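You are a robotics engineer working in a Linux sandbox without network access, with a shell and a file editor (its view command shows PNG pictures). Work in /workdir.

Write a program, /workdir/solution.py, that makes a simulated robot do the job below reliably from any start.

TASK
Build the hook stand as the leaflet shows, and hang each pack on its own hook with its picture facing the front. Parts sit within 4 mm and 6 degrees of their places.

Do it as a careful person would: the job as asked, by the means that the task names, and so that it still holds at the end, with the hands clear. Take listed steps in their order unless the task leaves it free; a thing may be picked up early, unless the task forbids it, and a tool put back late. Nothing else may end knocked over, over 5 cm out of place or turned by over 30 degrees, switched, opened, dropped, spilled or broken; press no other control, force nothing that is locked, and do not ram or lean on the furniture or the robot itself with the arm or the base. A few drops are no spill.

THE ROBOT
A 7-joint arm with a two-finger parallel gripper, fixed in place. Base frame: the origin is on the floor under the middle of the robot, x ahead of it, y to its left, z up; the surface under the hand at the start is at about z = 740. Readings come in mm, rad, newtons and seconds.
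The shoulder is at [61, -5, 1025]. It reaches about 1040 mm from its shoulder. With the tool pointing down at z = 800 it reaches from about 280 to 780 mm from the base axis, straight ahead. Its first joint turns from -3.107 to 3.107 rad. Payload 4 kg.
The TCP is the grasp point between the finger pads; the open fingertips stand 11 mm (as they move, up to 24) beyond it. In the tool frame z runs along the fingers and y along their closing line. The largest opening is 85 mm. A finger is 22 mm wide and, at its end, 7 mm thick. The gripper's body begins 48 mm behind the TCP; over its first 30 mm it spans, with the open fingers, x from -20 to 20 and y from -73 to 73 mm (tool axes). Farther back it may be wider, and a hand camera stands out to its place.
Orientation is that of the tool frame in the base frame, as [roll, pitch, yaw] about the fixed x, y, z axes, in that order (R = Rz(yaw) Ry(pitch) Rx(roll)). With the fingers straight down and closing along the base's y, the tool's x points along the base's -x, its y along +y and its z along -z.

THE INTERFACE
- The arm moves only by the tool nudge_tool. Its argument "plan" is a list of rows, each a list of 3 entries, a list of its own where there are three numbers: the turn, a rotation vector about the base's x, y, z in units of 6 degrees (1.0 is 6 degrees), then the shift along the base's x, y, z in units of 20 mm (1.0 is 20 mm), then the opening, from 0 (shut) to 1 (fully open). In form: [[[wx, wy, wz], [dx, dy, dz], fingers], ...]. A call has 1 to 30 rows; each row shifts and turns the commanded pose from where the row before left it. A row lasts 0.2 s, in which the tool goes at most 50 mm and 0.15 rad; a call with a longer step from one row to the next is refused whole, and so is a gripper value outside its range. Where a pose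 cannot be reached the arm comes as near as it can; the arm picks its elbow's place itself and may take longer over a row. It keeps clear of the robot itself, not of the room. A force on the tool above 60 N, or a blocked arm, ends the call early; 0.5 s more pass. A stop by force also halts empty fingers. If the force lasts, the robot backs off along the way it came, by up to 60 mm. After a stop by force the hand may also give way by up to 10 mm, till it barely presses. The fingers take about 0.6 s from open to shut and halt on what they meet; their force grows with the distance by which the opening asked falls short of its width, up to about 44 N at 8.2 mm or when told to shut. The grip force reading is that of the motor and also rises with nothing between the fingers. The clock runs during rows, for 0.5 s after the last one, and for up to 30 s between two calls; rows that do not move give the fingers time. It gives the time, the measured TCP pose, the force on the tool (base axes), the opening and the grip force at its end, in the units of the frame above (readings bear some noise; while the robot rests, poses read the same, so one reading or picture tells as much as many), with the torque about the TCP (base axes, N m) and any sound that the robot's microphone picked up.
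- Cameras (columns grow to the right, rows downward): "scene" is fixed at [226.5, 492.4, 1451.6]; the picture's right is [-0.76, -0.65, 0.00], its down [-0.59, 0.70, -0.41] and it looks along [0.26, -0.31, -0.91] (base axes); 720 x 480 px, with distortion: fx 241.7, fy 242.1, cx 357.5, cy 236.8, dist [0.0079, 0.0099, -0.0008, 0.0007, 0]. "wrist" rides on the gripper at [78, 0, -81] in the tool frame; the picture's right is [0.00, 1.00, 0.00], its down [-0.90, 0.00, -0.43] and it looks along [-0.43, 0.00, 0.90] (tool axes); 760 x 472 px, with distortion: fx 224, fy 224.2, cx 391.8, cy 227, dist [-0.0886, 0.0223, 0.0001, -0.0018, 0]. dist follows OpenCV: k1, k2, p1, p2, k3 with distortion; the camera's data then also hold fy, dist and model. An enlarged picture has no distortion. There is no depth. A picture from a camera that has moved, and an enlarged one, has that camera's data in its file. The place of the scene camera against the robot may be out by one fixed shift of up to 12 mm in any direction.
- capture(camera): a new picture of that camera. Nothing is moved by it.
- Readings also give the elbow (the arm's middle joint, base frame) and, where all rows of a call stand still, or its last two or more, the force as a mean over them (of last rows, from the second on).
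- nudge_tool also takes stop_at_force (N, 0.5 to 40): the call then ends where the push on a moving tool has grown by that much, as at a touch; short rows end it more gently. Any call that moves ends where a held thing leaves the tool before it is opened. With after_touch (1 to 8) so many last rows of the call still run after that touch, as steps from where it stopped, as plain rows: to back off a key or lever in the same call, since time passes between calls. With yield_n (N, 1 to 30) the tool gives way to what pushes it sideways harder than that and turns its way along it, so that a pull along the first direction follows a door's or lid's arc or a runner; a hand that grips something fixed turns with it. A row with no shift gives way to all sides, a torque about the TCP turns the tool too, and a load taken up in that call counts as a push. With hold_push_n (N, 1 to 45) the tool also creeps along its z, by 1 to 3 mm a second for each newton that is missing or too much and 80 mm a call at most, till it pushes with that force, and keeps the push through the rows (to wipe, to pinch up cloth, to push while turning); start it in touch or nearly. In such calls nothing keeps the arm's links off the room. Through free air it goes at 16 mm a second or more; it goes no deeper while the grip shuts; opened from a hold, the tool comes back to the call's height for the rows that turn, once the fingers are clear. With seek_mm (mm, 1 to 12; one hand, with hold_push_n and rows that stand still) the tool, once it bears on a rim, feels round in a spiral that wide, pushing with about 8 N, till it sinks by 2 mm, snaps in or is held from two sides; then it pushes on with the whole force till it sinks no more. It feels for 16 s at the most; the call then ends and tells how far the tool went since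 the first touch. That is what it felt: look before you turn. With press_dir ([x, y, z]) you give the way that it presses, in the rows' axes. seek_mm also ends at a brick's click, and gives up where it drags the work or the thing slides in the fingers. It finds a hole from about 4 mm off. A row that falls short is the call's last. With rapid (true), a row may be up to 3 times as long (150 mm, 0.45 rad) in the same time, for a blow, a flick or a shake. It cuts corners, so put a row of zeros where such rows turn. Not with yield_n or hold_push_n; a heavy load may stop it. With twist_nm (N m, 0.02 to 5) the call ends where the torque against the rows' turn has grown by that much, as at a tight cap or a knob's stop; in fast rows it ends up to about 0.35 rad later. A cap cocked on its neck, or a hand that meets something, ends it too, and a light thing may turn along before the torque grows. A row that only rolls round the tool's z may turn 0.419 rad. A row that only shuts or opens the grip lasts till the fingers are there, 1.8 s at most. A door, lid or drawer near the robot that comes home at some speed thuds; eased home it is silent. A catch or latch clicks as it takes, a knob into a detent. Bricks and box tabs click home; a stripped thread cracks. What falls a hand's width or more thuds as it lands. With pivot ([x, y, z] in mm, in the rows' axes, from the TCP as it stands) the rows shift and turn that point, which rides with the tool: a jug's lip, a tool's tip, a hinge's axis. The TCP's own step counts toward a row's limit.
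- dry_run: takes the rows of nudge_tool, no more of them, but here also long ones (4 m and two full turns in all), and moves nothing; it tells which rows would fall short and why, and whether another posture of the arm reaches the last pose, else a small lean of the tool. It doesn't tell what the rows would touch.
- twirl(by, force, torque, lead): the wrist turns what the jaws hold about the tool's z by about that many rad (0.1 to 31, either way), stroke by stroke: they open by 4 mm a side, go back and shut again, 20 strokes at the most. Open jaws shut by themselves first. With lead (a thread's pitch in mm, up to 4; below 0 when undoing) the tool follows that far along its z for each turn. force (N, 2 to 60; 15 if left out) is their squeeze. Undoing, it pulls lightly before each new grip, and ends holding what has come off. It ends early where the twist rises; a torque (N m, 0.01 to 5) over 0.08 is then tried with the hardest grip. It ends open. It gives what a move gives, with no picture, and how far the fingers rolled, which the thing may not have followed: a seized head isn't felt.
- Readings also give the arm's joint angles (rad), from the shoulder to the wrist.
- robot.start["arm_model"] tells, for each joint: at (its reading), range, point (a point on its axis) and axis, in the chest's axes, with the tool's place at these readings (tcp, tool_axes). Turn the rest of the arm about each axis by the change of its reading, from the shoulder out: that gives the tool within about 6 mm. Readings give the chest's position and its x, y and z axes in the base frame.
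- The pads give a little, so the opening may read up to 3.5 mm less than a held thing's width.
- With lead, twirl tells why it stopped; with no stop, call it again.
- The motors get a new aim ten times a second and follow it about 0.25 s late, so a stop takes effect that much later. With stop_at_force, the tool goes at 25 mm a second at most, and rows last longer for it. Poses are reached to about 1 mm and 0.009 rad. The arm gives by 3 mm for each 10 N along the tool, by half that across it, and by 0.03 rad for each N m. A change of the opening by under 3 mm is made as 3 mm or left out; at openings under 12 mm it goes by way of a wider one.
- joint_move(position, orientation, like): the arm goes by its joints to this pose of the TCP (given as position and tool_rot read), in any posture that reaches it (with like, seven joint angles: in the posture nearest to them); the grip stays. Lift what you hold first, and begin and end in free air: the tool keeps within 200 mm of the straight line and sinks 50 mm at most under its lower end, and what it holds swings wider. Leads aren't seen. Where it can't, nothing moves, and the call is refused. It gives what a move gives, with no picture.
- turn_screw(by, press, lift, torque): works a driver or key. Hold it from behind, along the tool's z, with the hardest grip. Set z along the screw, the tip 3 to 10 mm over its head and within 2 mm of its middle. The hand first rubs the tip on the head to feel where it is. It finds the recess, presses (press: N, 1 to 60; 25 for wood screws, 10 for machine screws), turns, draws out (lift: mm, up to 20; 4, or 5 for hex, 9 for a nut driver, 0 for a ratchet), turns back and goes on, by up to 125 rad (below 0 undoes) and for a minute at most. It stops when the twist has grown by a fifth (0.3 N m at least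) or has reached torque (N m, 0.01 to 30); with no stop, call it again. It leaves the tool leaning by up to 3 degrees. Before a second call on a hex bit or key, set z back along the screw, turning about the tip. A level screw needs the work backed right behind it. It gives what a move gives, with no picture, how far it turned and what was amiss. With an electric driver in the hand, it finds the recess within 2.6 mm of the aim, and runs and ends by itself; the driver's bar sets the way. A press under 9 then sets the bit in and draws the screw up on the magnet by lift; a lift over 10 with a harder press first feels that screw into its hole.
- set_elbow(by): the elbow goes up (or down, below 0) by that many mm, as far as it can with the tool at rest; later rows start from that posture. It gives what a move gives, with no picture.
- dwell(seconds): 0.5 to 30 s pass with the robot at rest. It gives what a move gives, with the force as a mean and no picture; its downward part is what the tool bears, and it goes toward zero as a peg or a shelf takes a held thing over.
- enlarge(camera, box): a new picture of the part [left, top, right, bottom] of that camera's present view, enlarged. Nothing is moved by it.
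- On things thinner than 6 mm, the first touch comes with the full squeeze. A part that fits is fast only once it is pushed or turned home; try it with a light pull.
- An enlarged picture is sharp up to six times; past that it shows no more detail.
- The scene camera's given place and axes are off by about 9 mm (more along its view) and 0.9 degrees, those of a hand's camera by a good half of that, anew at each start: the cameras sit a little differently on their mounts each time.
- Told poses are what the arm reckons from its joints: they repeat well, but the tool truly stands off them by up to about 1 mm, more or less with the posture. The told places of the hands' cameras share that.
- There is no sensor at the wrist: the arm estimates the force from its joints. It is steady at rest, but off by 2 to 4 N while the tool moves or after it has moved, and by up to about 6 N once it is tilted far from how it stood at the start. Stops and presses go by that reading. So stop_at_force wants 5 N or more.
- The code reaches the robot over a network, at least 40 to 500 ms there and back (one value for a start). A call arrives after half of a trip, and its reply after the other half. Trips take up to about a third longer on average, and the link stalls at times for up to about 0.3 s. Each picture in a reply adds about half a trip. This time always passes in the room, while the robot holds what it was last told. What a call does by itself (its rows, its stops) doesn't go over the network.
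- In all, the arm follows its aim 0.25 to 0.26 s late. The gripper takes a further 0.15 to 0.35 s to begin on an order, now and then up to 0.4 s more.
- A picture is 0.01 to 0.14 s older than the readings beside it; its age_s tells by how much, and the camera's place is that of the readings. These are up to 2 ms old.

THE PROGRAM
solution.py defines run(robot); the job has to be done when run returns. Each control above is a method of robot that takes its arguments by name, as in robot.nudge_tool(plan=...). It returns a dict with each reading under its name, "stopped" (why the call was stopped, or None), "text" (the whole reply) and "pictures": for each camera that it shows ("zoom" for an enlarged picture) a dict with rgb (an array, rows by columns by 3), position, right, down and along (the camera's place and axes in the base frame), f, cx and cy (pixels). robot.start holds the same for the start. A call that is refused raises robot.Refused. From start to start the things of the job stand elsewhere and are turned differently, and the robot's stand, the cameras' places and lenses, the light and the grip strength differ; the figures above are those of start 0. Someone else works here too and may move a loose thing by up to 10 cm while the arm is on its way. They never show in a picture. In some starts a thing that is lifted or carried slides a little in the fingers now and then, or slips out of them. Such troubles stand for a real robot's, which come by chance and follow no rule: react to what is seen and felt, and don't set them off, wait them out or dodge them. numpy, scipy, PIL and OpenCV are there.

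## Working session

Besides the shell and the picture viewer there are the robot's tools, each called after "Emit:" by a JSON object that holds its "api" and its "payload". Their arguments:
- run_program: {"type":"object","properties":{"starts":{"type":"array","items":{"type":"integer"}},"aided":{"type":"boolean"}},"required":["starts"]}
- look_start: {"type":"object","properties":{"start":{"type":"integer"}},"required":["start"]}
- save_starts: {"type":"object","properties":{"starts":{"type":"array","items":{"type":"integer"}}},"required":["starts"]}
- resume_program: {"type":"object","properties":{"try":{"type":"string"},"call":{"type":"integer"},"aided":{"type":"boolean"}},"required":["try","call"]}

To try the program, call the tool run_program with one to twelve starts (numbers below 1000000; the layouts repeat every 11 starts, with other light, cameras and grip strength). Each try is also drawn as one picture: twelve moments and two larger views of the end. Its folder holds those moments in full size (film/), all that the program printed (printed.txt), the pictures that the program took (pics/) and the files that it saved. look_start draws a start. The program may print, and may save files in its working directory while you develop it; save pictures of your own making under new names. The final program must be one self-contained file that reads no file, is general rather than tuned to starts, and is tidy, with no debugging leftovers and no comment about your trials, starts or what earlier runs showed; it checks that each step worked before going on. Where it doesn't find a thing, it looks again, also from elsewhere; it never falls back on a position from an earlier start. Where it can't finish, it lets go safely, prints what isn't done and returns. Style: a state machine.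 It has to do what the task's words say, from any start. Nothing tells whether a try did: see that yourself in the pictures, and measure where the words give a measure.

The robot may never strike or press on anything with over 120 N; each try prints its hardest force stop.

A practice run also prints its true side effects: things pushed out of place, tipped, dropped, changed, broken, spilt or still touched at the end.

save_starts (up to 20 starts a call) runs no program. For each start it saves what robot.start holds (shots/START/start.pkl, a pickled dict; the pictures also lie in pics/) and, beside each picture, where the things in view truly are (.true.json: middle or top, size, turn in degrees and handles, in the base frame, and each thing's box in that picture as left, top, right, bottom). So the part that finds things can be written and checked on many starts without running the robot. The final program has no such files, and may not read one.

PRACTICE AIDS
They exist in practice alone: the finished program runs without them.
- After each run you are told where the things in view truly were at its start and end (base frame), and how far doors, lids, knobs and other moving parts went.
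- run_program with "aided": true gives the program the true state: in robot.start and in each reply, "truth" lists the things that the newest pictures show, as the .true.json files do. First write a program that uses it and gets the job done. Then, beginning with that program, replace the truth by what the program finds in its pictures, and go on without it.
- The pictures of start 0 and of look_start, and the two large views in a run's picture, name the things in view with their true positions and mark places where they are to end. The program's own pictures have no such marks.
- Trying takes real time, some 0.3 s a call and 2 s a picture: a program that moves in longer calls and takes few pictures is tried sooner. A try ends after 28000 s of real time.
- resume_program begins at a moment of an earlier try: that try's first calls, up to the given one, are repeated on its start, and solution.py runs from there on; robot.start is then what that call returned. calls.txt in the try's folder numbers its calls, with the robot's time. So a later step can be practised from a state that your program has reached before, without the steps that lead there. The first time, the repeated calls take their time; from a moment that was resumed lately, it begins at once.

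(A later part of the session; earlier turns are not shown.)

```bash
cd /workdir && ls && ls dev src && wc -l src/*.py && cat dev/mk.sh
```

```text
__pycache__
dev
pics
runs
shots
solution.py
src
start0
v
dev:
P7.pkl
a1.py
a2.py
a3.py
a4.py
b2.py
b3.py
b4.py
base.py
bench.py
brief.py
c1.py
c10.py
c2.py
c3.py
c4.py
c5.py
c6.py
c7.py
c8.py
c9.py
caldata.py
col.py
cover.pkl
cover.py
covsum.sh
d1.py
d2.py
d3.py
d4.py
d5.py
d6.py
d7.py
d8.py
drops.py
e1.py
e2.py
e3.py
e4.py
e5.py
e6.py
ed.py
f1.py
fit.py
fit_bar.py
fit_rest.py
g1.py
g2.py
geo.py
lib.py
mk.sh
plan_view.py
sheet.py
t1.py
t10.py
t11.py
t12.py
t13.py
t2.py
t3.py
t4.py
t5.py
t6.py
t7.py
t8.py
t9.py
wrap.py

src:
a_poses.py
b_shapes.py
c_arm.py
d_vision.py
d_wseek.py
e_parts.py
f_planner.py
g_job.py
   109 src/a_poses.py
   203 src/b_shapes.py
   119 src/c_arm.py
   365 src/d_vision.py
   130 src/d_wseek.py
   316 src/e_parts.py
   397 src/f_planner.py
   616 src/g_job.py
  2255 total
#!/bin/bash
cd /workdir; cat src/*.py dev/wrap.py > solution.py; python3 -m py_compile solution.py && python3 -m pyflakes solution.py 2>/dev/null | head
```

```bash
cd /workdir && cat src/a_poses.py src/b_shapes.py
```

```text
"""Builds the hook stand from its parts and hangs the three packs on it.

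The hand camera is calibrated on the fingers.  Every part is then measured by
fitting its outline to pictures: where it lies, how it sits in the fingers, and where
it has come to rest.  Lengths are in mm and poses are 4x4 matrices in the base frame.
"""
import collections
import contextlib
import dataclasses
import enum
import functools
import itertools
import math

import cv2
import numpy as np
from scipy.optimize import least_squares
from scipy.spatial.transform import Rotation

TABLE_Z = 740.0
FULL_OPENING = 85.0
X_AXIS, Y_AXIS, Z_AXIS = np.eye(3)


class Trouble(Exception):
    """A step did not go as planned."""


class Moved(Trouble):
    """A thing is no longer where it was seen."""


# ----------------------------------------------------------------------------- poses

def shift(x=0.0, y=0.0, z=0.0):
    pose = np.eye(4)
    pose[:3, 3] = x, y, z
    return pose


def twist(step):
    """The pose made of the shift step[:3] and the rotation vector step[3:] (rad)."""
    pose = shift(*step[:3])
    pose[:3, :3] = cv2.Rodrigues(np.array(step[3:], float))[0]
    return pose


def turn(axis, degrees):
    return twist([0, 0, 0, *(math.radians(degrees) * np.asarray(axis))])


def inverse(pose):
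    back = np.eye(4)
    back[:3, :3] = pose[:3, :3].T
    back[:3, 3] = -pose[:3, :3].T @ pose[:3, 3]
    return back


def carry(pose, points):
    return np.asarray(points, float) @ pose[:3, :3].T + pose[:3, 3]


def heading(pose):
    """Direction of a pose's x axis seen from above, in degrees."""
    return math.degrees(math.atan2(pose[1, 0], pose[0, 0]))


def laid_flat(pose):
    return shift(*pose[:2, 3], TABLE_Z) @ turn(Z_AXIS, heading(pose))


def rotation_between(a, b):
    """The rotation vector, in the outer frame, that turns pose a into pose b."""
    return Rotation.from_matrix(b[:3, :3] @ a[:3, :3].T).as_rotvec()


def gap(a, b):
    """Distance (mm) and angle (degrees) between two poses."""
    cosine = (np.sum(a[:3, :3] * b[:3, :3]) - 1) / 2
    return np.linalg.norm(a[:3, 3] - b[:3, 3]), math.degrees(math.acos(np.clip(cosine, -1, 1)))


def blend(a, b, share):
    pose = twist([0, 0, 0, *(share * rotation_between(a, b))]) @ a
    pose[:3, 3] = a[:3, 3] + share * (b[:3, 3] - a[:3, 3])
    return pose


def subdivide(poses, step, angle):
    """The poses after the first, with more put in so that no step is too long."""
    dense = []
    for a, b in zip(poses, poses[1:]):
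        distance, turned = gap(a, b)
        count = max(1, math.ceil(max(distance / step, turned / angle)))
        dense += [blend(a, b, (i + 1) / count) for i in range(count)]
    return dense


def unit(vectors):
    return vectors / np.maximum(np.linalg.norm(vectors, axis=-1, keepdims=True), 1e-9)


def grid(*axes):
    return np.array(list(itertools.product(*axes)), float)


def span(reach, step):
    count = int(round(reach / step))
    return np.arange(-count, count + 1) * step


# ---------------------------------------------------------------------------- shapes

def box_distance(points, boxes):
    """Distance from each point to the nearest box; below zero inside a box."""
    beyond = np.maximum(boxes[:, :, 0] - points[:, None], points[:, None] - boxes[:, :, 1])
    outside = np.sqrt((np.maximum(beyond, 0) ** 2).sum(2))
    return (outside + np.minimum(beyond.max(2), 0)).min(1)


def ring(x0, x1, y0, y1, z):
    return [(x0, y0, z), (x1, y0, z), (x1, y1, z), (x0, y1, z), (x0, y0, z)]


def both_sides(boxes, axis):
    """The boxes and their mirror images across this axis."""
    boxes = np.array(boxes, float).reshape(-1, 3, 2)
    mirrored = boxes.copy()
    mirrored[:, axis] = -boxes[:, axis, ::-1]
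    return np.vstack([boxes, mirrored]).reshape(-1, 6).tolist()


class Shape:
    """Boxes (x0, x1, y0, y1, z0, z1) and lines that are sampled along their length.

    A line is an edge, a round wire or the border of something printed.
    """

    EDGE, WIRE, PRINT = range(3)

    def __init__(self, boxes, lines=(), wires=(), prints=(), creases=True, spacing=2.0):
        self.boxes = np.array(boxes, float).reshape(-1, 3, 2)
        self.spacing = spacing
        rows = [self._creases()] if creases else []
        for paths, sort in ((lines, self.EDGE), (wires, self.WIRE), (prints, self.PRINT)):
            rows += [self._samples(a, b, sort) for path in paths for a, b in zip(path, path[1:])]
        rows = np.vstack(rows)
        self.points, self.tangents = rows[:, :3], rows[:, 3:6]
        self.on_wire, self.printed = rows[:, 6] == self.WIRE, rows[:, 6] == self.PRINT
        self.corners = grid(*zip(self.points.min(0), self.points.max(0)))
        self.middle = self.corners.mean(0)
        self.radius = np.linalg.norm(self.corners[0] - self.middle)
        self.core = np.average(self.boxes.mean(2), 0, np.ptp(self.boxes, axis=2).prod(1))

    def _samples(self, a, b, sort=EDGE):
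        a, b = np.array(a, float), np.array(b, float)
        count = max(1, round(np.linalg.norm(b - a) / self.spacing))
        points = a + np.outer((np.arange(count) + 0.5) / count, b - a)
        return np.hstack([points, np.tile([*unit(b - a), sort], (count, 1))])

    def _creases(self):
        """Samples of those box edges that are edges of the whole solid."""
        rows = []
        for box in self.boxes:
            for a, b in itertools.combinations(grid(*box), 2):
                if np.count_nonzero(a - b) == 1:
                    samples = self._samples(a, b)
                    quarters = grid(*[[0] if along else [-0.1, 0.1] for along in a - b])
                    filled = sum(box_distance(samples[:, :3] + quarter, self.boxes) < 0
                                 for quarter in quarters)
                    rows.append(samples[filled % 2 == 1])
        return np.vstack(rows)


class Body:
    """A shape at a pose."""

    def __init__(self, shape, pose):
        self.shape, self.pose = shape, pose

    @property
    def middle(self):
        return carry(self.pose, self.shape.middle)

    @property
    def corners(self):
        return carry(self.pose, self.shape.corners)

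    @property
    def lowest(self):
        return (self.shape.points @ self.pose[2, :3]).min() + self.pose[2, 3]

    @property
    def highest(self):
        return (self.shape.points @ self.pose[2, :3]).max() + self.pose[2, 3]

    def distance_to(self, other):
        """How far the corners are, at most, from those of a body of the same shape."""
        return np.linalg.norm(self.corners - other.corners, axis=1).max()

    def blocks(self, eye, points):
        """Which of the points this body hides; the camera's own housing hides nothing."""
        back = inverse(self.pose)
        near = 15 / np.linalg.norm(points - eye, axis=1, keepdims=True)
        eye = carry(back, eye)
        slope = 1 / (carry(back, points) - eye + 1e-9)[:, None]
        low = (self.shape.boxes[:, :, 0] + 0.2 - eye) * slope
        high = (self.shape.boxes[:, :, 1] - 0.2 - eye) * slope
        enter, leave = np.minimum(low, high).max(2), np.maximum(low, high).min(2)
        return ((near < enter) & (enter < leave) & (enter < 1)).any(1)

    def clearance(self, other, enough=30.0):
        """The gap to another body, told up to `enough`."""
        least = enough
        for a, b in ((self, other), (other, self)):
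            relative = inverse(b.pose) @ a.pose
            bounds = b.shape.corners[[0, -1]].T[None]
            if box_distance(carry(relative, [a.shape.middle]), bounds) > a.shape.radius + least:
                break
            points = carry(relative, a.shape.points)
            points = points[box_distance(points, bounds) < least]
            if len(points):
                least = min(least, box_distance(points, b.shape.boxes).min())
        return least


def fingertip(opening):
    """How far the fingertips stand beyond the TCP."""
    return math.sqrt(57.5 ** 2 - (opening / 2 - 5.5) ** 2) - 33


@functools.lru_cache(maxsize=None)
def hand_shape(opening):
    half, tip = opening / 2, fingertip(opening)
    finger = [(-11, 11, half, half + 7.5, tip - 37.5, tip),
              (-9, 9, half + 7, half + 13, tip - 38, tip - 17),
              (-13.5, 13.5, half + 2, half + 19, tip - 46, tip - 36),
              (-13.5, 13.5, half + 19, half + 25, tip - 46, tip - 41),
              (-13.5, 13.5, half + 2, half + 31, tip - 57, tip - 45.5)]
    for share in np.linspace(0, 1, 5):
        y, z = 13.2 + share * (half - 5.5), -77.5 + share * (tip + 33)
        finger.append((-19.5, 19.5, y - 5.5, y + 5.5, z - 6, z + 6))
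        y, z = 62 + share * (half - 37), -87 + share * (tip + 34)
        finger.append((-13.5, 13.5, y - 7, y + 7, z - 8, z + 6))
    body = [(-37.5, 37.5, -37.5, 37.5, -150, -63), (-47, 47, -47, 47, -350, -150),
            (-62, -37, -18, 18, -135, -95), (40, 85, -46, 46, -175, -140),
            (37, 68, -13, 13, -125, -95), (68, 101, -13, 13, -110, -75)]
    return Shape(both_sides(finger, 1) + body, spacing=5.0)


def hand_at(tool, opening):
    return Body(hand_shape(round(opening)), tool)


def pads_shape():
    """The lines of the open finger pads that the hand camera sees against any background."""
    half, tip, lines = FULL_OPENING / 2 + 0.1, fingertip(FULL_OPENING + 0.2), []
    near, base = tip - 5, tip - 37.35
    for side in (-1, 1):
        face, rubber, back = side * half, side * (half + 1.6), side * (half + 6.65)
        lines += [[(10.9, back, near), (10.9, back, base), (10.9, rubber, base),
                   (10.9, rubber, near)], [(-7, face, tip), (7, face, tip)],
                  [(-10.9, face, near), (-10.9, face, base), (-10.9, rubber, base)]]
    return Shape(both_sides([(-10.9, 10.9, half, half + 6.65, base, tip)], 1), lines=lines,
                 creases=False, spacing=1.0)


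def post_shape():
    levels = [ring(-r, r, -r, r, z) for r, z in ((5, -75), (7.5, -71), (7.5, 71), (5, 75))]
    return Shape([(-7.5, 7.5, -7.5, 7.5, -71, 71), (-5, 5, -5, 5, -75, 75)],
                 lines=levels + list(zip(*levels))[:4], creases=False)


def bar_shape():
    """A web with slanted teeth between the notches, and a cap at each end."""
    teeth = [(14, 21), (15.8, 25.2), (56.2, 25.2), (58, 21),
             (86, 21), (87.8, 25.2), (101.2, 25.2), (103, 21)]
    teeth = [(-x, z) for x, z in teeth[::-1]] + teeth
    lines = [[(x, -4, z), (x, 4, z)] for x, z in teeth]
    for side in (-1, 1):
        cap = [ring(side * 103.1, side * 127, -11.9, 11.9, z) for z in (0, 25)]
        lines += [[(x, side * 4, z) for x, z in teeth], [(-103, side * 4, 1), (103, side * 4, 1)],
                  *cap, *list(zip(*cap))[:4]]
    return Shape([(-103, 103, -4, 4, 1, 21)] + both_sides(
        [(103.1, 127, -11.9, 11.9, 0, 25), (15.8, 56.2, -4, 4, 21, 25.2),
         (87.8, 101.2, -4, 4, 21, 25.2)], 0), lines=lines, creases=False)


def leaflet_shape():
    """A leaning sheet whose lower edge lies along x, with steps of boxes under it."""
    steps = [(-210, 210, 0.53 * z + 1, 193, z - 12, z) for z in range(12, 265, 12)]
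    sheet = [(-210, 0, 0), (210, 0, 0), (210, 140, 264), (-210, 140, 264), (-210, 0, 0)]
    return Shape(steps, lines=[sheet], creases=False, spacing=5.0)


# The front of every part faces its own -y.
FOOT = Shape([(-130, 130, -55, 55, 0, 10)] + both_sides(
    [(103, 127, 23, 27, 10, 42), (103, 127, 43, 47, 10, 42),
     (103, 107, 27, 43, 10, 42), (123, 127, 27, 43, 10, 42)], 0),
    prints=[ring(-100.8, 100.8, -50.5, -21.8, 10.2)])
PADS = pads_shape()
POST = post_shape()
BAR = bar_shape()
HOOK = Shape([(-13, 13, -6.8, 6.8, -3, 0), (-13, 13, -6.8, -4.4, -32.2, -3),
              (-13, 13, 4.4, 6.8, -23, -3)],
             wires=[[(-8, -7, -26), (-8, -60, -26), (-8, -65, -23.1), (-6.5, -67.5, -22.5),
                     (6.5, -67.5, -22.5), (8, -65, -23.1), (8, -60, -26), (8, -7, -26)]])
PACK = Shape([(-22.8, 22.8, -10.9, 10.9, 0, 74.6), (-23, 23, -0.9, 0.9, 74.6, 83.8),
              (-23, 23, -0.9, 0.9, 94, 104)] + both_sides([(14, 23, -0.9, 0.9, 83.8, 94)], 0))
BLOCK = Shape([(-132.5, 132.5, -32.5, 32.5, 0, 8.5), (-132.5, -41.5, -32.5, 32.5, 8.5, 31),
               (-37, 127, 13.5, 21.5, 8.5, 45)])
LEAFLET = leaflet_shape()
```

```bash
cd /workdir && cat src/c_arm.py
```

```text
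# ------------------------------------------------------------------------------- arm

SHOULDER = np.array([60.0, 0.0, 1025.0])
UPPER_ARM, FOREARM, WRIST_TO_TCP = 420.8, 314.3, 309.5
FULL_STRETCH, WRIST_BEND = 727.0, 1.97
POINT_DOWN = turn(Y_AXIS, 180)


def bearing(point):
    """Direction of a point from the arm's first axis, in degrees."""
    return math.degrees(math.atan2(point[1] - SHOULDER[1], point[0] - SHOULDER[0]))


def radius_of(point):
    return math.hypot(point[0] - SHOULDER[0], point[1] - SHOULDER[1])


def around(direction, radius, z):
    """The pose at this bearing and radius from the first axis, x pointing outward."""
    return shift(*SHOULDER[:2]) @ turn(Z_AXIS, direction) @ shift(radius, 0, z)


def posture(tool):
    """Joint angles with the elbow up, and how far the wrist is from the shoulder."""
    wrist = tool[:3, 3] - WRIST_TO_TCP * tool[:3, 2] - SHOULDER
    stretch = np.linalg.norm(wrist)
    cosine = (stretch ** 2 - UPPER_ARM ** 2 - FOREARM ** 2) / (2 * UPPER_ARM * FOREARM)
    q1 = math.atan2(wrist[1], wrist[0])
    q4 = math.acos(np.clip(cosine, -1, 1))
    q2 = math.acos(wrist[2] / stretch) - math.atan2(
        FOREARM * math.sin(q4), UPPER_ARM + FOREARM * math.cos(q4))
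    hand = (twist([0, 0, 0, 0, -q2 - q4, 0]) @ twist([0, 0, 0, 0, 0, -q1]) @ tool)[:3, :3]
    q5 = -math.atan2(hand[1, 2], hand[0, 2])
    q6 = math.acos(np.clip(hand[2, 2], -1, 1))
    q7 = math.atan2(hand[2, 1], hand[2, 0])
    return np.array([q1, q2, 0.0, q4, q5, q6, q7]), stretch


def tool_at(q):
    """The inverse of posture."""
    arm = twist([*SHOULDER, 0, 0, q[0]]) @ twist([0, 0, 0, 0, q[1], 0]) @ shift(z=UPPER_ARM)
    arm = arm @ twist([0, 0, 0, 0, q[3], 0]) @ shift(z=FOREARM) @ twist([0, 0, 0, 0, 0, -q[4]])
    return arm @ twist([0, 0, 0, 0, q[5], 0]) @ twist([0, 0, WRIST_TO_TCP, 0, 0, math.pi - q[6]])


def ease(tool):
    """How far a pose is inside the arm's limits, in mm or in half degrees."""
    q, stretch = posture(tool)
    spare = min(2.45 - q[3], 2.3 - abs(q[4]), q[5] - 0.3, WRIST_BEND - q[5], 2.92 - abs(q[6]))
    return min(FULL_STRETCH - stretch, 2 * math.degrees(spare))


class Arm:
    """Moves the tool through poses and keeps track of the commanded pose."""

    def __init__(self, robot):
        self.robot = robot
        self._read(robot.start)
        self.aim = self.pose.copy()
        self.opening = min(self.width, FULL_OPENING)

    def _read(self, reply):
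        self.pose = shift(*reply["position"])
        self.pose[:3, :3] = Rotation.from_euler("xyz", reply["tool_rot"]).as_matrix()
        self.width = reply["grip_width"]
        self.squeeze = reply["finger_force"]
        self.force = np.array(reply["force"])
        self.joints = np.array(reply["joint angles"])

    @property
    def hand(self):
        return hand_at(self.pose, min(self.width, FULL_OPENING))

    @property
    def swivel(self):
        """How far (rad) the joints are from the posture with the elbow up."""
        return np.abs(self.joints - posture(self.pose)[0]).max()

    def _row(self, a, b):
        return [(rotation_between(a, b) / math.radians(6)).tolist(),
                ((b[:3, 3] - a[:3, 3]) / 20).tolist(), self.opening / FULL_OPENING]

    def move(self, poses, step=35.0, guard=None, settle=2):
        """Goes through the poses.  Returns False where it was stopped on the way."""
        dense = subdivide([self.aim, *poses], step, min(7.5, step * 0.4))
        dense += [dense[-1]] * settle
        options = {"stop_at_force": guard} if guard else {}
        for first in range(0, len(dense), 30):
            chunk = [self.aim] + dense[first:first + 30]
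            reply = self.robot.nudge_tool(
                plan=[self._row(a, b) for a, b in zip(chunk, chunk[1:])], **options)
            self._read(reply)
            self.aim = chunk[-1]
            distance, angle = gap(self.aim, self.pose)
            if reply["stopped"] or distance > 12 or angle > 4:
                self.aim = self.pose.copy()
                return False
        if not guard:
            self.aim = blend(self.aim, self.pose, 1.0 if distance > 2 or angle > 0.8 else 0.25)
        return True

    def set_opening(self, opening):
        self.opening = float(np.clip(opening, 0, FULL_OPENING))
        self._read(self.robot.nudge_tool(plan=[self._row(self.aim, self.aim)] * 2))

    def raise_elbow(self):
        self._read(self.robot.set_elbow(by=250))
        self.aim = self.pose.copy()

    def unwind(self, tool):
        """Goes by the joints to this pose, with the elbow up."""
        reply = self.robot.joint_move(
            position=tool[:3, 3].tolist(),
            orientation=Rotation.from_matrix(tool[:3, :3]).as_euler("xyz").tolist(),
            like=posture(tool)[0].tolist())
        self._read(reply)
        self.aim = self.pose.copy()
```

```bash
cd /workdir && cat src/d_vision.py src/d_wseek.py
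```

```text
# ---------------------------------------------------------------------------- vision

# Hue (degrees), saturation and brightness (share of white) of each colour.
COLOURS = {
    "yellow": ((48, 75), (0.55, 1), (0.45, 9)),
    "red": ((-18, 10), (0.38, 1), (0.15, 9)),
    "blue": ((198, 238), (0.45, 1), (0.12, 9)),
    "green": ((100, 150), (0.45, 1), (0.12, 9)),
    "purple": ((248, 292), (0.35, 1), (0.12, 9)),
    "pine": ((31, 52), (0.15, 0.65), (0.62, 9)),
    "wood": ((12, 42), (0.18, 0.8), (0.2, 0.8)),
    "pale": ((-30, 330), (0, 0.17), (0.55, 9)),
    "steel": ((-30, 330), (0, 0.3), (0.2, 9)),
}
MAP_CELL = 3.0
CHANCE_RATING = 0.35  # what an outline in a wrong place can reach


def sample(image, pixels):
    """Values of the image at a two-dimensional array of pixel positions."""
    return cv2.remap(image, pixels.astype(np.float32), None, cv2.INTER_LINEAR,
                     borderMode=cv2.BORDER_REPLICATE)


def white_of(pictures):
    """The colour that white things have under this light."""
    rgb = np.vstack([picture.rgb[::4, ::4].reshape(-1, 3) for picture in pictures])
    rgb = rgb[rgb.max(1) < 252]
    return np.median(rgb[rgb.min(1) >= np.percentile(rgb.min(1), 88)], axis=0)


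class Picture:
    """An undistorted picture from the hand camera; `hand` lists what hides parts of it."""

    def __init__(self, shot, pose, hand):
        self.rgb, self.pose, self.hand = shot["rgb"], pose, hand
        self.focal, self.centre = shot["f"], np.array([shot["cx"], shot["cy"]])
        self.size = np.array(self.rgb.shape[1::-1])
        self._tones, self._masks = {}, {}

    @property
    def eye(self):
        return self.pose[:3, 3]

    def project(self, points):
        seen = carry(inverse(self.pose), points)
        return self.centre + self.focal * seen[..., :2] / np.maximum(seen[..., 2:], 1.0)

    def inside(self, pixels, margin=4):
        return ((pixels > margin) & (pixels < self.size - 1 - margin)).all(-1)

    def tone(self, blur):
        if blur not in self._tones:
            self._tones[blur] = cv2.GaussianBlur(np.sqrt(self.rgb + np.float32(4)), (0, 0), blur)
        return self._tones[blur]

    def mask(self, colour, white):
        if colour not in self._masks:
            self._masks[colour] = self._classify(colour, white)
        return self._masks[colour]

    def _classify(self, colour, white):
        balanced = (self.tone(1) ** 2 - 4) / np.float32(white)
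        hsv = cv2.cvtColor(np.maximum(balanced, 0), cv2.COLOR_RGB2HSV)
        hsv[..., 0] = (hsv[..., 0] + 30) % 360 - 30
        low, high = np.transpose(COLOURS["wood"])
        bench = hsv[((hsv >= low) & (hsv <= high)).all(2)]
        low, high = np.transpose(COLOURS[colour])
        if colour == "pine" and len(bench):  # yellower and lighter than the bench
            low[[0, 2]] = np.median(bench[:, 0]) + 3.5, np.median(bench[:, 2]) * 1.08
        return ((hsv >= low) & (hsv <= high)).all(2).astype(np.float32)

    def unhidden(self, points, bodies):
        """Indices of the points that are in the picture with nothing in front."""
        index = np.flatnonzero(self.inside(self.project(points)))
        for body in [*bodies, *self.hand]:
            index = index[~body.blocks(self.eye, points[index])]
        return index


class Camera:
    """Takes enlarged pictures with the hand camera; `place` is its pose in the tool frame."""

    def __init__(self, robot, arm):
        self.robot, self.arm = robot, arm
        shot = robot.start["pictures"]["wrist"]
        told = shift(*shot["position"])
        axes = np.transpose([shot["right"], shot["down"], shot["along"]])
        told[:3, :3] = Rotation.from_matrix(axes).as_matrix()
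        self.place = inverse(arm.pose) @ told
        self.lens = np.array([[shot["f"], 0, shot["cx"]], [0, shot["fy"], shot["cy"]], [0, 0, 1]])
        self.distortion = np.array(shot["dist"], float)
        self.size = np.array(shot["rgb"].shape[1::-1])

    def _enlarge(self, seen, margin):
        """The enlarged shot round these points of the camera's frame."""
        seen = np.column_stack([seen[:, :2], np.maximum(seen[:, 2], 20)])
        pixels = cv2.projectPoints(seen, np.zeros(3), np.zeros(3), self.lens, self.distortion)[0]
        pixels = np.clip(pixels[:, 0], 0, self.size)
        size = np.clip(np.ptp(pixels, axis=0) + 2 * margin, self.size / 6, self.size)
        corner = np.clip((pixels.min(0) + pixels.max(0) - size) / 2, 0, self.size - size)
        reply = self.robot.enlarge(camera="wrist", box=[int(v) for v in (*corner, *corner + size)])
        return reply["pictures"]["zoom"]

    def close_up(self, points, margin=14):
        shot = self._enlarge(carry(inverse(self.arm.pose @ self.place), points), margin)
        return Picture(shot, self.arm.pose @ self.place, [self.arm.hand])

    def wide(self):
        """A picture of the whole field that the fingers leave free."""
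        return self.close_up(carry(self.arm.pose @ self.place, grid([0], [-105, 9], [100])), 0)

    def fingers(self):
        """A picture of the open fingers, posed in the tool frame."""
        return Picture(self._enlarge(carry(inverse(self.place), PADS.corners), 24), self.place, [])


class Outline:
    """The edges of a body that a picture should show."""

    on_wire = False
    vagueness = 0.15  # how far, in mm, such a line may be seen from where it is
    least_blur = 0.0

    def __init__(self, picture, body, others, limit=400):
        shape = body.shape
        chosen = shape.on_wire == self.on_wire
        points = carry(body.pose, shape.points[chosen])
        index = picture.unhidden(points, [body, *others])
        stride = max(1, math.ceil(len(index) / limit))
        index = index[::stride]
        tangents = shape.tangents[chosen][index] @ body.pose[:3, :3].T
        self.picture, self.points = picture, points[index]
        self.pixels = picture.project(self.points)
        ahead = picture.project(self.points + 0.1 * tangents) - self.pixels
        self.along = unit(ahead)
        self.normals = self.along @ [[0, 1], [-1, 0]]
        self.grain = carry(inverse(picture.pose), self.points)[:, 2] / picture.focal
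        # Each sample counts by its length on view.  A line against the background counts
        # more than one between two faces, and a printed one counts most.
        sight = unit(self.points - picture.eye)
        backed = np.all([body.blocks(picture.eye, self.points + 60 * sight
                                     + side * unit(np.cross(tangents, sight)))
                         for side in (-0.8, 0.8)], axis=0)
        length = np.linalg.norm(ahead, axis=1) * 10 * self.grain * shape.spacing * stride
        self.weights = length * np.select([shape.printed[chosen][index], backed], [2.5, 0.35], 1)

    def _blur(self, millimetres):
        pixels = max(millimetres, self.least_blur) / np.median(self.grain)
        return 2 ** int(np.clip(np.log2(pixels), 0, 3))

    def _contrast(self, look, pixels, way, apart):
        return np.linalg.norm(look(pixels + apart * way) - look(pixels - apart * way), axis=2)

    def support(self, motions, tolerance):
        """For each motion of the body, the length of outline that then lies on edges."""
        blur = self._blur(tolerance * 0.7)
        look = functools.partial(sample, self.picture.tone(blur))
        moved = self.points @ motions[:, :3, :3].transpose(0, 2, 1) + motions[:, None, :3, 3]
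        pixels = self.picture.project(moved)
        across, along = (self._contrast(look, pixels, way, 1.3 * blur)
                         for way in (self.normals, self.along))
        contrast = np.maximum(across - along, 0)
        return (contrast / (contrast + 1.2) * self.picture.inside(pixels)) @ self.weights

    def offsets(self, reach):
        """How far (mm) the likeliest edge lies from each sample, and how clear it is."""
        def look(pixels):
            return sum(sample(tone, pixels + k * self.along) for k in (-3, -1, 1, 3)) / 4

        blur = self._blur(reach / 3)
        tone = self.picture.tone(blur)
        limit = max(2.5 * blur, reach / np.median(self.grain))
        steps = span(limit + 0.5 * blur, blur / 2)
        line = self.pixels + steps[:, None, None] * self.normals
        slope = self._contrast(look, line, self.normals, blur).T
        before, here, after, steps = slope[:, :-2], slope[:, 1:-1], slope[:, 2:], steps[1:-1]
        merit = ((here > before) & (here >= after)) * np.minimum(here, 1.5)
        merit = merit * np.exp(-1.5 * (steps / limit) ** 2)
        best = np.arange(len(merit)), merit.argmax(1)
        bend = np.minimum(before[best] - 2 * here[best] + after[best], -1e-6)
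        offset = steps[best[1]] + np.clip(0.25 * (before[best] - after[best]) / bend, -1, 1) * blur
        return offset * self.grain, np.clip((here[best] - 0.15) / 0.5, 0, 1) * (merit[best] > 0)

    def slopes(self, frame):
        """How the samples move across their edges with a twist of this frame."""
        camera = self.picture.pose
        skew = -((self.pixels - self.picture.centre) * self.normals).sum(1) / self.picture.focal
        push = np.column_stack([self.normals, skew]) @ camera[:3, :3].T @ frame[:3, :3]
        return np.hstack([push, np.cross(carry(inverse(frame), self.points), push)])


class WireOutline(Outline):
    """The wires of a body; they show as streaks that differ from what lies on either side."""

    on_wire = True
    vagueness = 0.35
    least_blur = 1.0

    def _contrast(self, look, pixels, way, apart):
        middle, aside = look(pixels), way * np.maximum(3 / self.grain, 2 * apart)[:, None]
        return np.minimum(*(np.linalg.norm(look(pixels + side * aside) - middle, axis=2)
                            for side in (-1, 1)))


def outlines(body, pictures, others, limit=400):
    sorts = (Outline, WireOutline) if body.shape.on_wire.any() else (Outline,)
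    found = [sort(picture, body, others, limit) for picture in pictures for sort in sorts]
    return [outline for outline in found if len(outline.points) >= 6]


def agreement(body, pictures, others):
    """The share of the body's outline that lies on edges, and the length on view.

    Lines across count as much as lines along, so a long thing cannot slide unnoticed.
    """
    rated = total = 0.0
    for picture in pictures:
        eased = Body(body.shape, body.pose)
        if len(pictures) > 1:  # far-apart views disagree by a millimetre or two
            refine(eased, shift(*body.middle), np.array([2, 2, 2, 0, 0, 0.01]), [picture],
                   others, (3, 2))
        found, sought = np.eye(2), 2 * np.eye(2)
        for outline in outlines(eased, [picture], others, 800):
            offset, clarity = outline.offsets(4 * outline.vagueness + 2 * np.median(outline.grain))
            scatter = np.hypot(max(2 * outline.vagueness, body.shape.radius / 240),
                               0.9 * outline.grain)
            hit = clarity * np.exp(-0.5 * (offset / scatter) ** 2)
            found = found + (outline.normals.T * outline.weights * hit) @ outline.normals
            sought = sought + (outline.normals.T * outline.weights) @ outline.normals
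        length = np.trace(sought) - 4
        rated += length * math.sqrt(np.linalg.det(found) / np.linalg.det(sought))
        total += length
    return rated / max(total, 1.0), total


def refine(body, frame, freedom, pictures, others, reaches):
    """Draws the body onto the edges by twists of `frame` about as large as `freedom`."""
    prior, total = 1 / (freedom + 1e-6) ** 2, np.zeros(6)
    for reach in reaches:
        rows = [np.zeros((0, 9))]
        for outline in outlines(body, pictures, others):
            offset, clarity = outline.offsets(reach)
            noise = np.hypot(outline.vagueness, 0.5 * outline.grain)
            rows.append(np.column_stack([
                outline.slopes(frame), offset, np.maximum(reach / 3, 2 * noise),
                clarity * outline.weights / (20 * noise ** 2)]))
        rows = np.vstack(rows)
        slopes, (offset, scale, trust), step = rows[:, :6], rows[:, 6:].T, np.zeros(6)
        for softness in (3, 2, 1.5, 1, 1, 1):
            weight = trust / (1 + ((offset - slopes @ step) / (softness * scale)) ** 2) ** 2
            step = np.linalg.solve((slopes.T * weight) @ slopes + np.diag(prior),
                                   (slopes.T * weight) @ offset - prior * total)
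        total += step
        body.pose = frame @ twist(step) @ inverse(frame) @ body.pose


def distinct(twists, support, count, apart):
    """The best supported twists that are no near neighbours of better ones."""
    twists, chosen = twists[np.argsort(-support)], []
    while len(twists) and len(chosen) < count:
        chosen.append(twists[0])
        twists = twists[(np.abs(twists - twists[0]) > apart).any(1)]
    return np.array(chosen)


def locate(body, frame, freedom, pictures, others, rivals=1):
    """Searches round the body's pose for its outline.  Returns the body as found, rated.

    `freedom` gives the shifts (mm) along and the turns (degrees) about the axes of `frame`.
    The search runs from coarse to fine; `rivals` guesses are followed to the end.
    """
    def motions(twists):
        moves = np.tile(np.eye(4), (len(twists), 1, 1))
        moves[:, :3, :3] = Rotation.from_rotvec(twists[:, 3:]).as_matrix()
        moves[:, :3, 3] = twists[:, :3]
        return frame @ moves @ inverse(frame)

    freedom = np.array([*freedom[:3], *np.radians(freedom[3:])])
    lever = np.linalg.norm(carry(body.pose, body.shape.points) - frame[:3, 3], axis=1).max()
    scales = np.array([1, 1, 1, *[1.5 / lever] * 3])
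    step = 0.8
    while np.prod([len(span(f, step * s)) for f, s in zip(freedom, scales)]) > 2500:
        step *= 1.15
    twists = grid(*[span(f, step * s) for f, s in zip(freedom, scales)])
    views = outlines(body, pictures, others, 160)
    while True:
        moves = motions(twists)
        support = sum((view.support(moves, step) for view in views), np.zeros(len(twists)))
        support *= 1 - 0.03 * ((twists / (freedom + 1e-6)) ** 2).sum(1)
        if step <= 1.2:
            break
        step /= 2
        nearby = grid(*[[-step * s, 0, step * s] if f > step * s else [0]
                        for f, s in zip(freedom, scales)])
        best = distinct(twists, support, max(4, 2500 // len(nearby)), 2.5 * step * scales)
        twists = np.unique((best[:, None] + nearby).reshape(-1, 6).round(6), axis=0)
    guesses = [Body(body.shape, move @ body.pose)
               for move in motions(distinct(twists, support, rivals, 2 * scales))]
    for guess in guesses:
        refine(guess, frame, freedom, pictures, others, (1.5, 1.0, 0.7, 0.5))
        guess.rating, guess.on_view = agreement(guess, pictures, others)
        guess.merit = (guess.rating - CHANCE_RATING) * math.sqrt(guess.on_view)
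    return max(guesses, key=lambda guess: guess.merit)


def uncovered(picture, bodies):
    """A mask of the pixels that lie off these bodies."""
    mask = np.ones(picture.rgb.shape[:2], np.float32)
    for body in bodies:
        for box in body.shape.boxes:
            corners = np.int32(picture.project(carry(body.pose, grid(*box))))
            cv2.fillConvexPoly(mask, cv2.convexHull(corners), 0)
        for pixel in np.int32(picture.project(carry(body.pose, body.shape.points))).tolist():
            cv2.circle(mask, pixel, 4, 0, -1)
    return mask


class TopView:
    """A map of the bench, made by laying the pictures onto level planes."""

    def __init__(self, pictures, white):
        self.pictures, self.white = pictures, white
        eyes = np.array([picture.eye[:2] for picture in pictures])
        self.origin = eyes.min(0) - 400
        xs, ys = (np.arange(a, b, MAP_CELL) for a, b in zip(self.origin, eyes.max(0) + 400))
        self.cells = np.dstack(np.meshgrid(xs, ys))

    def level(self, z):
        return np.dstack([self.cells, np.full(self.cells.shape[:2], z)])

    def share(self, colour, z, known=()):
        """For each cell at this height, the share of its views with the colour or a known body."""
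        hits = views = 0.0
        for picture in self.pictures:
            pixels = picture.project(self.level(z))
            seen = picture.inside(pixels, 0)
            mask = np.maximum(picture.mask(colour, self.white), 1 - uncovered(picture, known))
            hits, views = hits + seen * sample(mask, pixels), views + seen
        return np.float32(hits / np.maximum(views, 1))

    def look_up(self, layer, points):
        return sample(layer, (points[None, :, :2] - self.origin) / MAP_CELL)[0]

    def patches(self, colour, z, length, width, count):
        """Poses of the best matches for a level rectangle of this colour."""
        share = self.share(colour, z)
        offsets = span(math.hypot(length, width) / 2 + 18, MAP_CELL)
        x, y = np.meshgrid(offsets, offsets)
        angles = np.arange(0, 180, min(15, 600 / length))
        matches = []
        for angle in np.radians(angles):
            beyond = np.maximum(np.abs(x * np.cos(angle) + y * np.sin(angle)) - length / 2,
                                np.abs(y * np.cos(angle) - x * np.sin(angle)) - width / 2)
            core, rim = beyond <= 0, (beyond > 3) & (beyond < 15)
            matches.append(cv2.filter2D(share, -1, np.float32(core / core.sum() - rim / rim.sum())))
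        best, turned = np.max(matches, 0), np.argmax(matches, 0)
        poses = []
        while len(poses) < count and best.max() > 0.12:
            cell = np.unravel_index(best.argmax(), best.shape)
            poses.append(shift(*self.cells[cell], z) @ turn(Z_AXIS, angles[turned[cell]]))
            best[np.linalg.norm(self.cells - self.cells[cell], axis=2) < 0.6 * length] = 0
        return poses


# ---------------------------------------------------------------------- fallen things

SCAN_CELLS = 15  # cells of the search grid in a shape's radius


def difference(now, then):
    """How much each pixel differs, from 0 to 1, from an earlier picture from the same place."""
    pixels = np.dstack(np.meshgrid(*map(np.arange, now.size)))
    rays = np.dstack([(pixels - now.centre) / now.focal, np.ones(pixels.shape[:2])])
    rays = rays @ now.pose[:3, :3].T
    ground = now.eye + rays * (TABLE_Z - now.eye[2]) / rays[..., 2:]
    ratio = 2 * np.log(now.tone(1) / sample(then.tone(1), then.project(ground)))
    ratio -= np.median(ratio, axis=(0, 1))
    lighter = ratio.mean(2)
    tinge = np.linalg.norm(ratio - lighter[..., None], axis=2)
    return np.clip(np.max([tinge / 0.12, lighter / 0.25, -lighter / 0.6], axis=0) - 0.6, 0, 1)


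class Changes:
    """Where a lost body can be: where it `was`, and where the bench no longer looks as it did."""

    def __init__(self, view, earlier, was):
        self.view = view
        self.masks = [np.ones(now.rgb.shape[:2]) if was.pose is None
                      else np.maximum(difference(now, then), 1 - uncovered(now, [was]))
                      for now, then in zip(view.pictures, earlier.pictures)]

    def hull(self, points, masks, spread):
        """How far all pictures agree on their masks at a two-dimensional array of points."""
        least, views = 1.0, 0
        for picture, mask in zip(self.view.pictures, masks):
            pixels = picture.project(points)
            seen = picture.inside(pixels)
            values = sample(cv2.dilate(mask, np.ones((2 * spread + 1,) * 2)), pixels)
            least, views = np.minimum(least, np.where(seen, values, 1)), views + seen
        return np.float32(least * (views / len(masks)) ** 2)

    def spots(self, colour, known, apart):
        """Yields the places where something of this colour has appeared, the clearest first."""
        cells, heights = self.view.cells, TABLE_Z + np.array([8, 20, 35, 60, 100, 150])
        masks = [mask * picture.mask(colour, self.view.white) * uncovered(picture, known)
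                 for picture, mask in zip(self.view.pictures, self.masks)]
        layers = [cv2.GaussianBlur(self.hull(self.view.level(z), masks, 1), (0, 0), 12 / MAP_CELL)
                  for z in heights]
        best, layer = np.max(layers, 0), np.argmax(layers, 0)
        while best.max() > 0.02:
            cell = np.unravel_index(best.argmax(), best.shape)
            middle = cells[cell]
            for _ in range(6):
                near = np.linalg.norm(cells - middle, axis=2) < apart
                middle = np.average(cells[near], axis=0, weights=best[near])
            yield np.array([*middle, heights[layer[cell]]])
            best[near] = best[cell] = 0


def edge_tensors(picture, others, points, blur):
    """For each point a matrix M: t M t tells how well a line along t there lies on edges.

    The edges of known bodies are left out.
    """
    grain = np.linalg.norm(points.mean((0, 1)) - picture.eye) / picture.focal
    tone = picture.tone(1 if grain > 0.35 else 2)
    across, down = (np.gradient(tone, axis=axis) / grain for axis in (1, 0))
    field = np.dstack([(across ** 2 - down ** 2).sum(2), 2 * (across * down).sum(2)])
    field = np.float32(field / ((across ** 2 + down ** 2).sum(2, keepdims=True) + 0.25))
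    for outline in [line for body in others for line in outlines(body, [picture], others, 2000)]:
        for pixel in np.int32(outline.pixels).tolist():
            cv2.circle(field, pixel, round((3.5 if outline.on_wire else 2.2) / grain), 0, -1)
    pixels = picture.project(points)
    field = sample(cv2.GaussianBlur(field, (0, 0), blur / grain), pixels)
    square, skew = np.moveaxis(field * picture.inside(pixels)[..., None], 2, 0)
    slant = (pixels - picture.centre) / picture.focal
    to_picture = picture.pose[:3, :2].T - slant[..., None] * picture.pose[:3, 2]
    flat = np.stack([-square, -skew, -skew, square], 2).reshape(*square.shape, 2, 2)
    return np.swapaxes(to_picture, 2, 3) @ flat @ to_picture


def attitudes(shape):
    """Rotations that point the shape's long side every way and roll it about that side."""
    long_side_first = np.roll(np.eye(3), np.ptp(shape.corners, axis=0).argmax(), axis=1)
    angles = [(roll, pitch, yaw) for roll, pitch in grid(np.arange(0, 360, 22.5), span(90, 10))
              for yaw in np.arange(0, 360, 360 / max(1, round(36 * math.cos(math.radians(pitch)))))]
    return Rotation.from_euler("xyz", angles, degrees=True).as_matrix() @ long_side_first


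def unlike(shape, rated, apart):
    """Yields bodies at the rated poses, the best first, leaving out near neighbours."""
    given = []
    for _, pose in sorted(rated, key=lambda entry: -entry[0]):
        body = Body(shape, pose)
        if all(body.distance_to(other) > apart for other in given):
            given.append(body)
            yield body


def scan(shape, spot, pictures, others, changes):
    """Bodies near the spot whose edges lie on new edges: in any attitude, and flat on the bench."""
    cell, reach = shape.radius / SCAN_CELLS, SCAN_CELLS
    floor = max(spot[2] - 2 * shape.radius, TABLE_Z - 2 * cell)
    zs = np.arange(floor, spot[2] + 2 * shape.radius, cell)
    xs, ys = (value + cell * span(2 * reach, 1) for value in spot[:2])
    points = grid(zs, ys, xs)[:, ::-1].reshape(-1, len(xs), 3)
    tensors = sum(edge_tensors(picture, others, points, 0.8 * cell) for picture in pictures)
    changed = changes.hull(points, changes.masks, round(cell / 2)).ravel()
    tensors = ((tensors + 0.1 * np.eye(3)).reshape(-1, 9).T * changed).astype(np.float32, "C")
    chosen = np.linspace(0, len(shape.points) - 1, 96).astype(int)
    local, axes = shape.points[chosen] - shape.middle, np.abs(shape.tangents[chosen]).argmax(1)
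    sights = unit(np.array([spot - picture.eye for picture in pictures]))
    anyhow, flat = [], []
    for rotation in attitudes(shape):
        lines = np.float32(np.einsum("ik,jk->kij", rotation, rotation).reshape(3, 9)) @ tensors
        lines = lines.reshape(3, len(zs), len(ys), len(xs))
        offsets = np.round(local @ rotation.T / cell).astype(int)
        middle = np.array([reach, reach, 2 - offsets[:, 2].min()])
        layers = len(zs) - reach - middle[2]
        if layers <= 0:
            continue
        total = sum(lines[axis, z:z + layers, y:y + 2 * reach + 1, x:x + 2 * reach + 1]
                    for axis, (x, y, z) in zip(axes.tolist(), (offsets + middle).tolist()))
        on_view = (1 - (sights @ rotation) ** 2).sum(0)[axes].sum()
        level = np.abs(rotation[2]).max() > 0.99 and floor < TABLE_Z
        for rated, sums in [(anyhow, total), (flat, total[:1])][:2 if level else 1]:
            x, y, z = middle + np.unravel_index(sums.argmax(), sums.shape)[::-1]
            pose = shift(xs[x], ys[y], zs[z])
            pose[:3, :3] = rotation
            rated.append((sums.max() / math.sqrt(on_view), pose @ shift(*-shape.middle)))
    return [body for rated, count in ((anyhow, 20), (flat, 14))
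            for body in itertools.islice(unlike(shape, rated, 4 * cell), count)]
```

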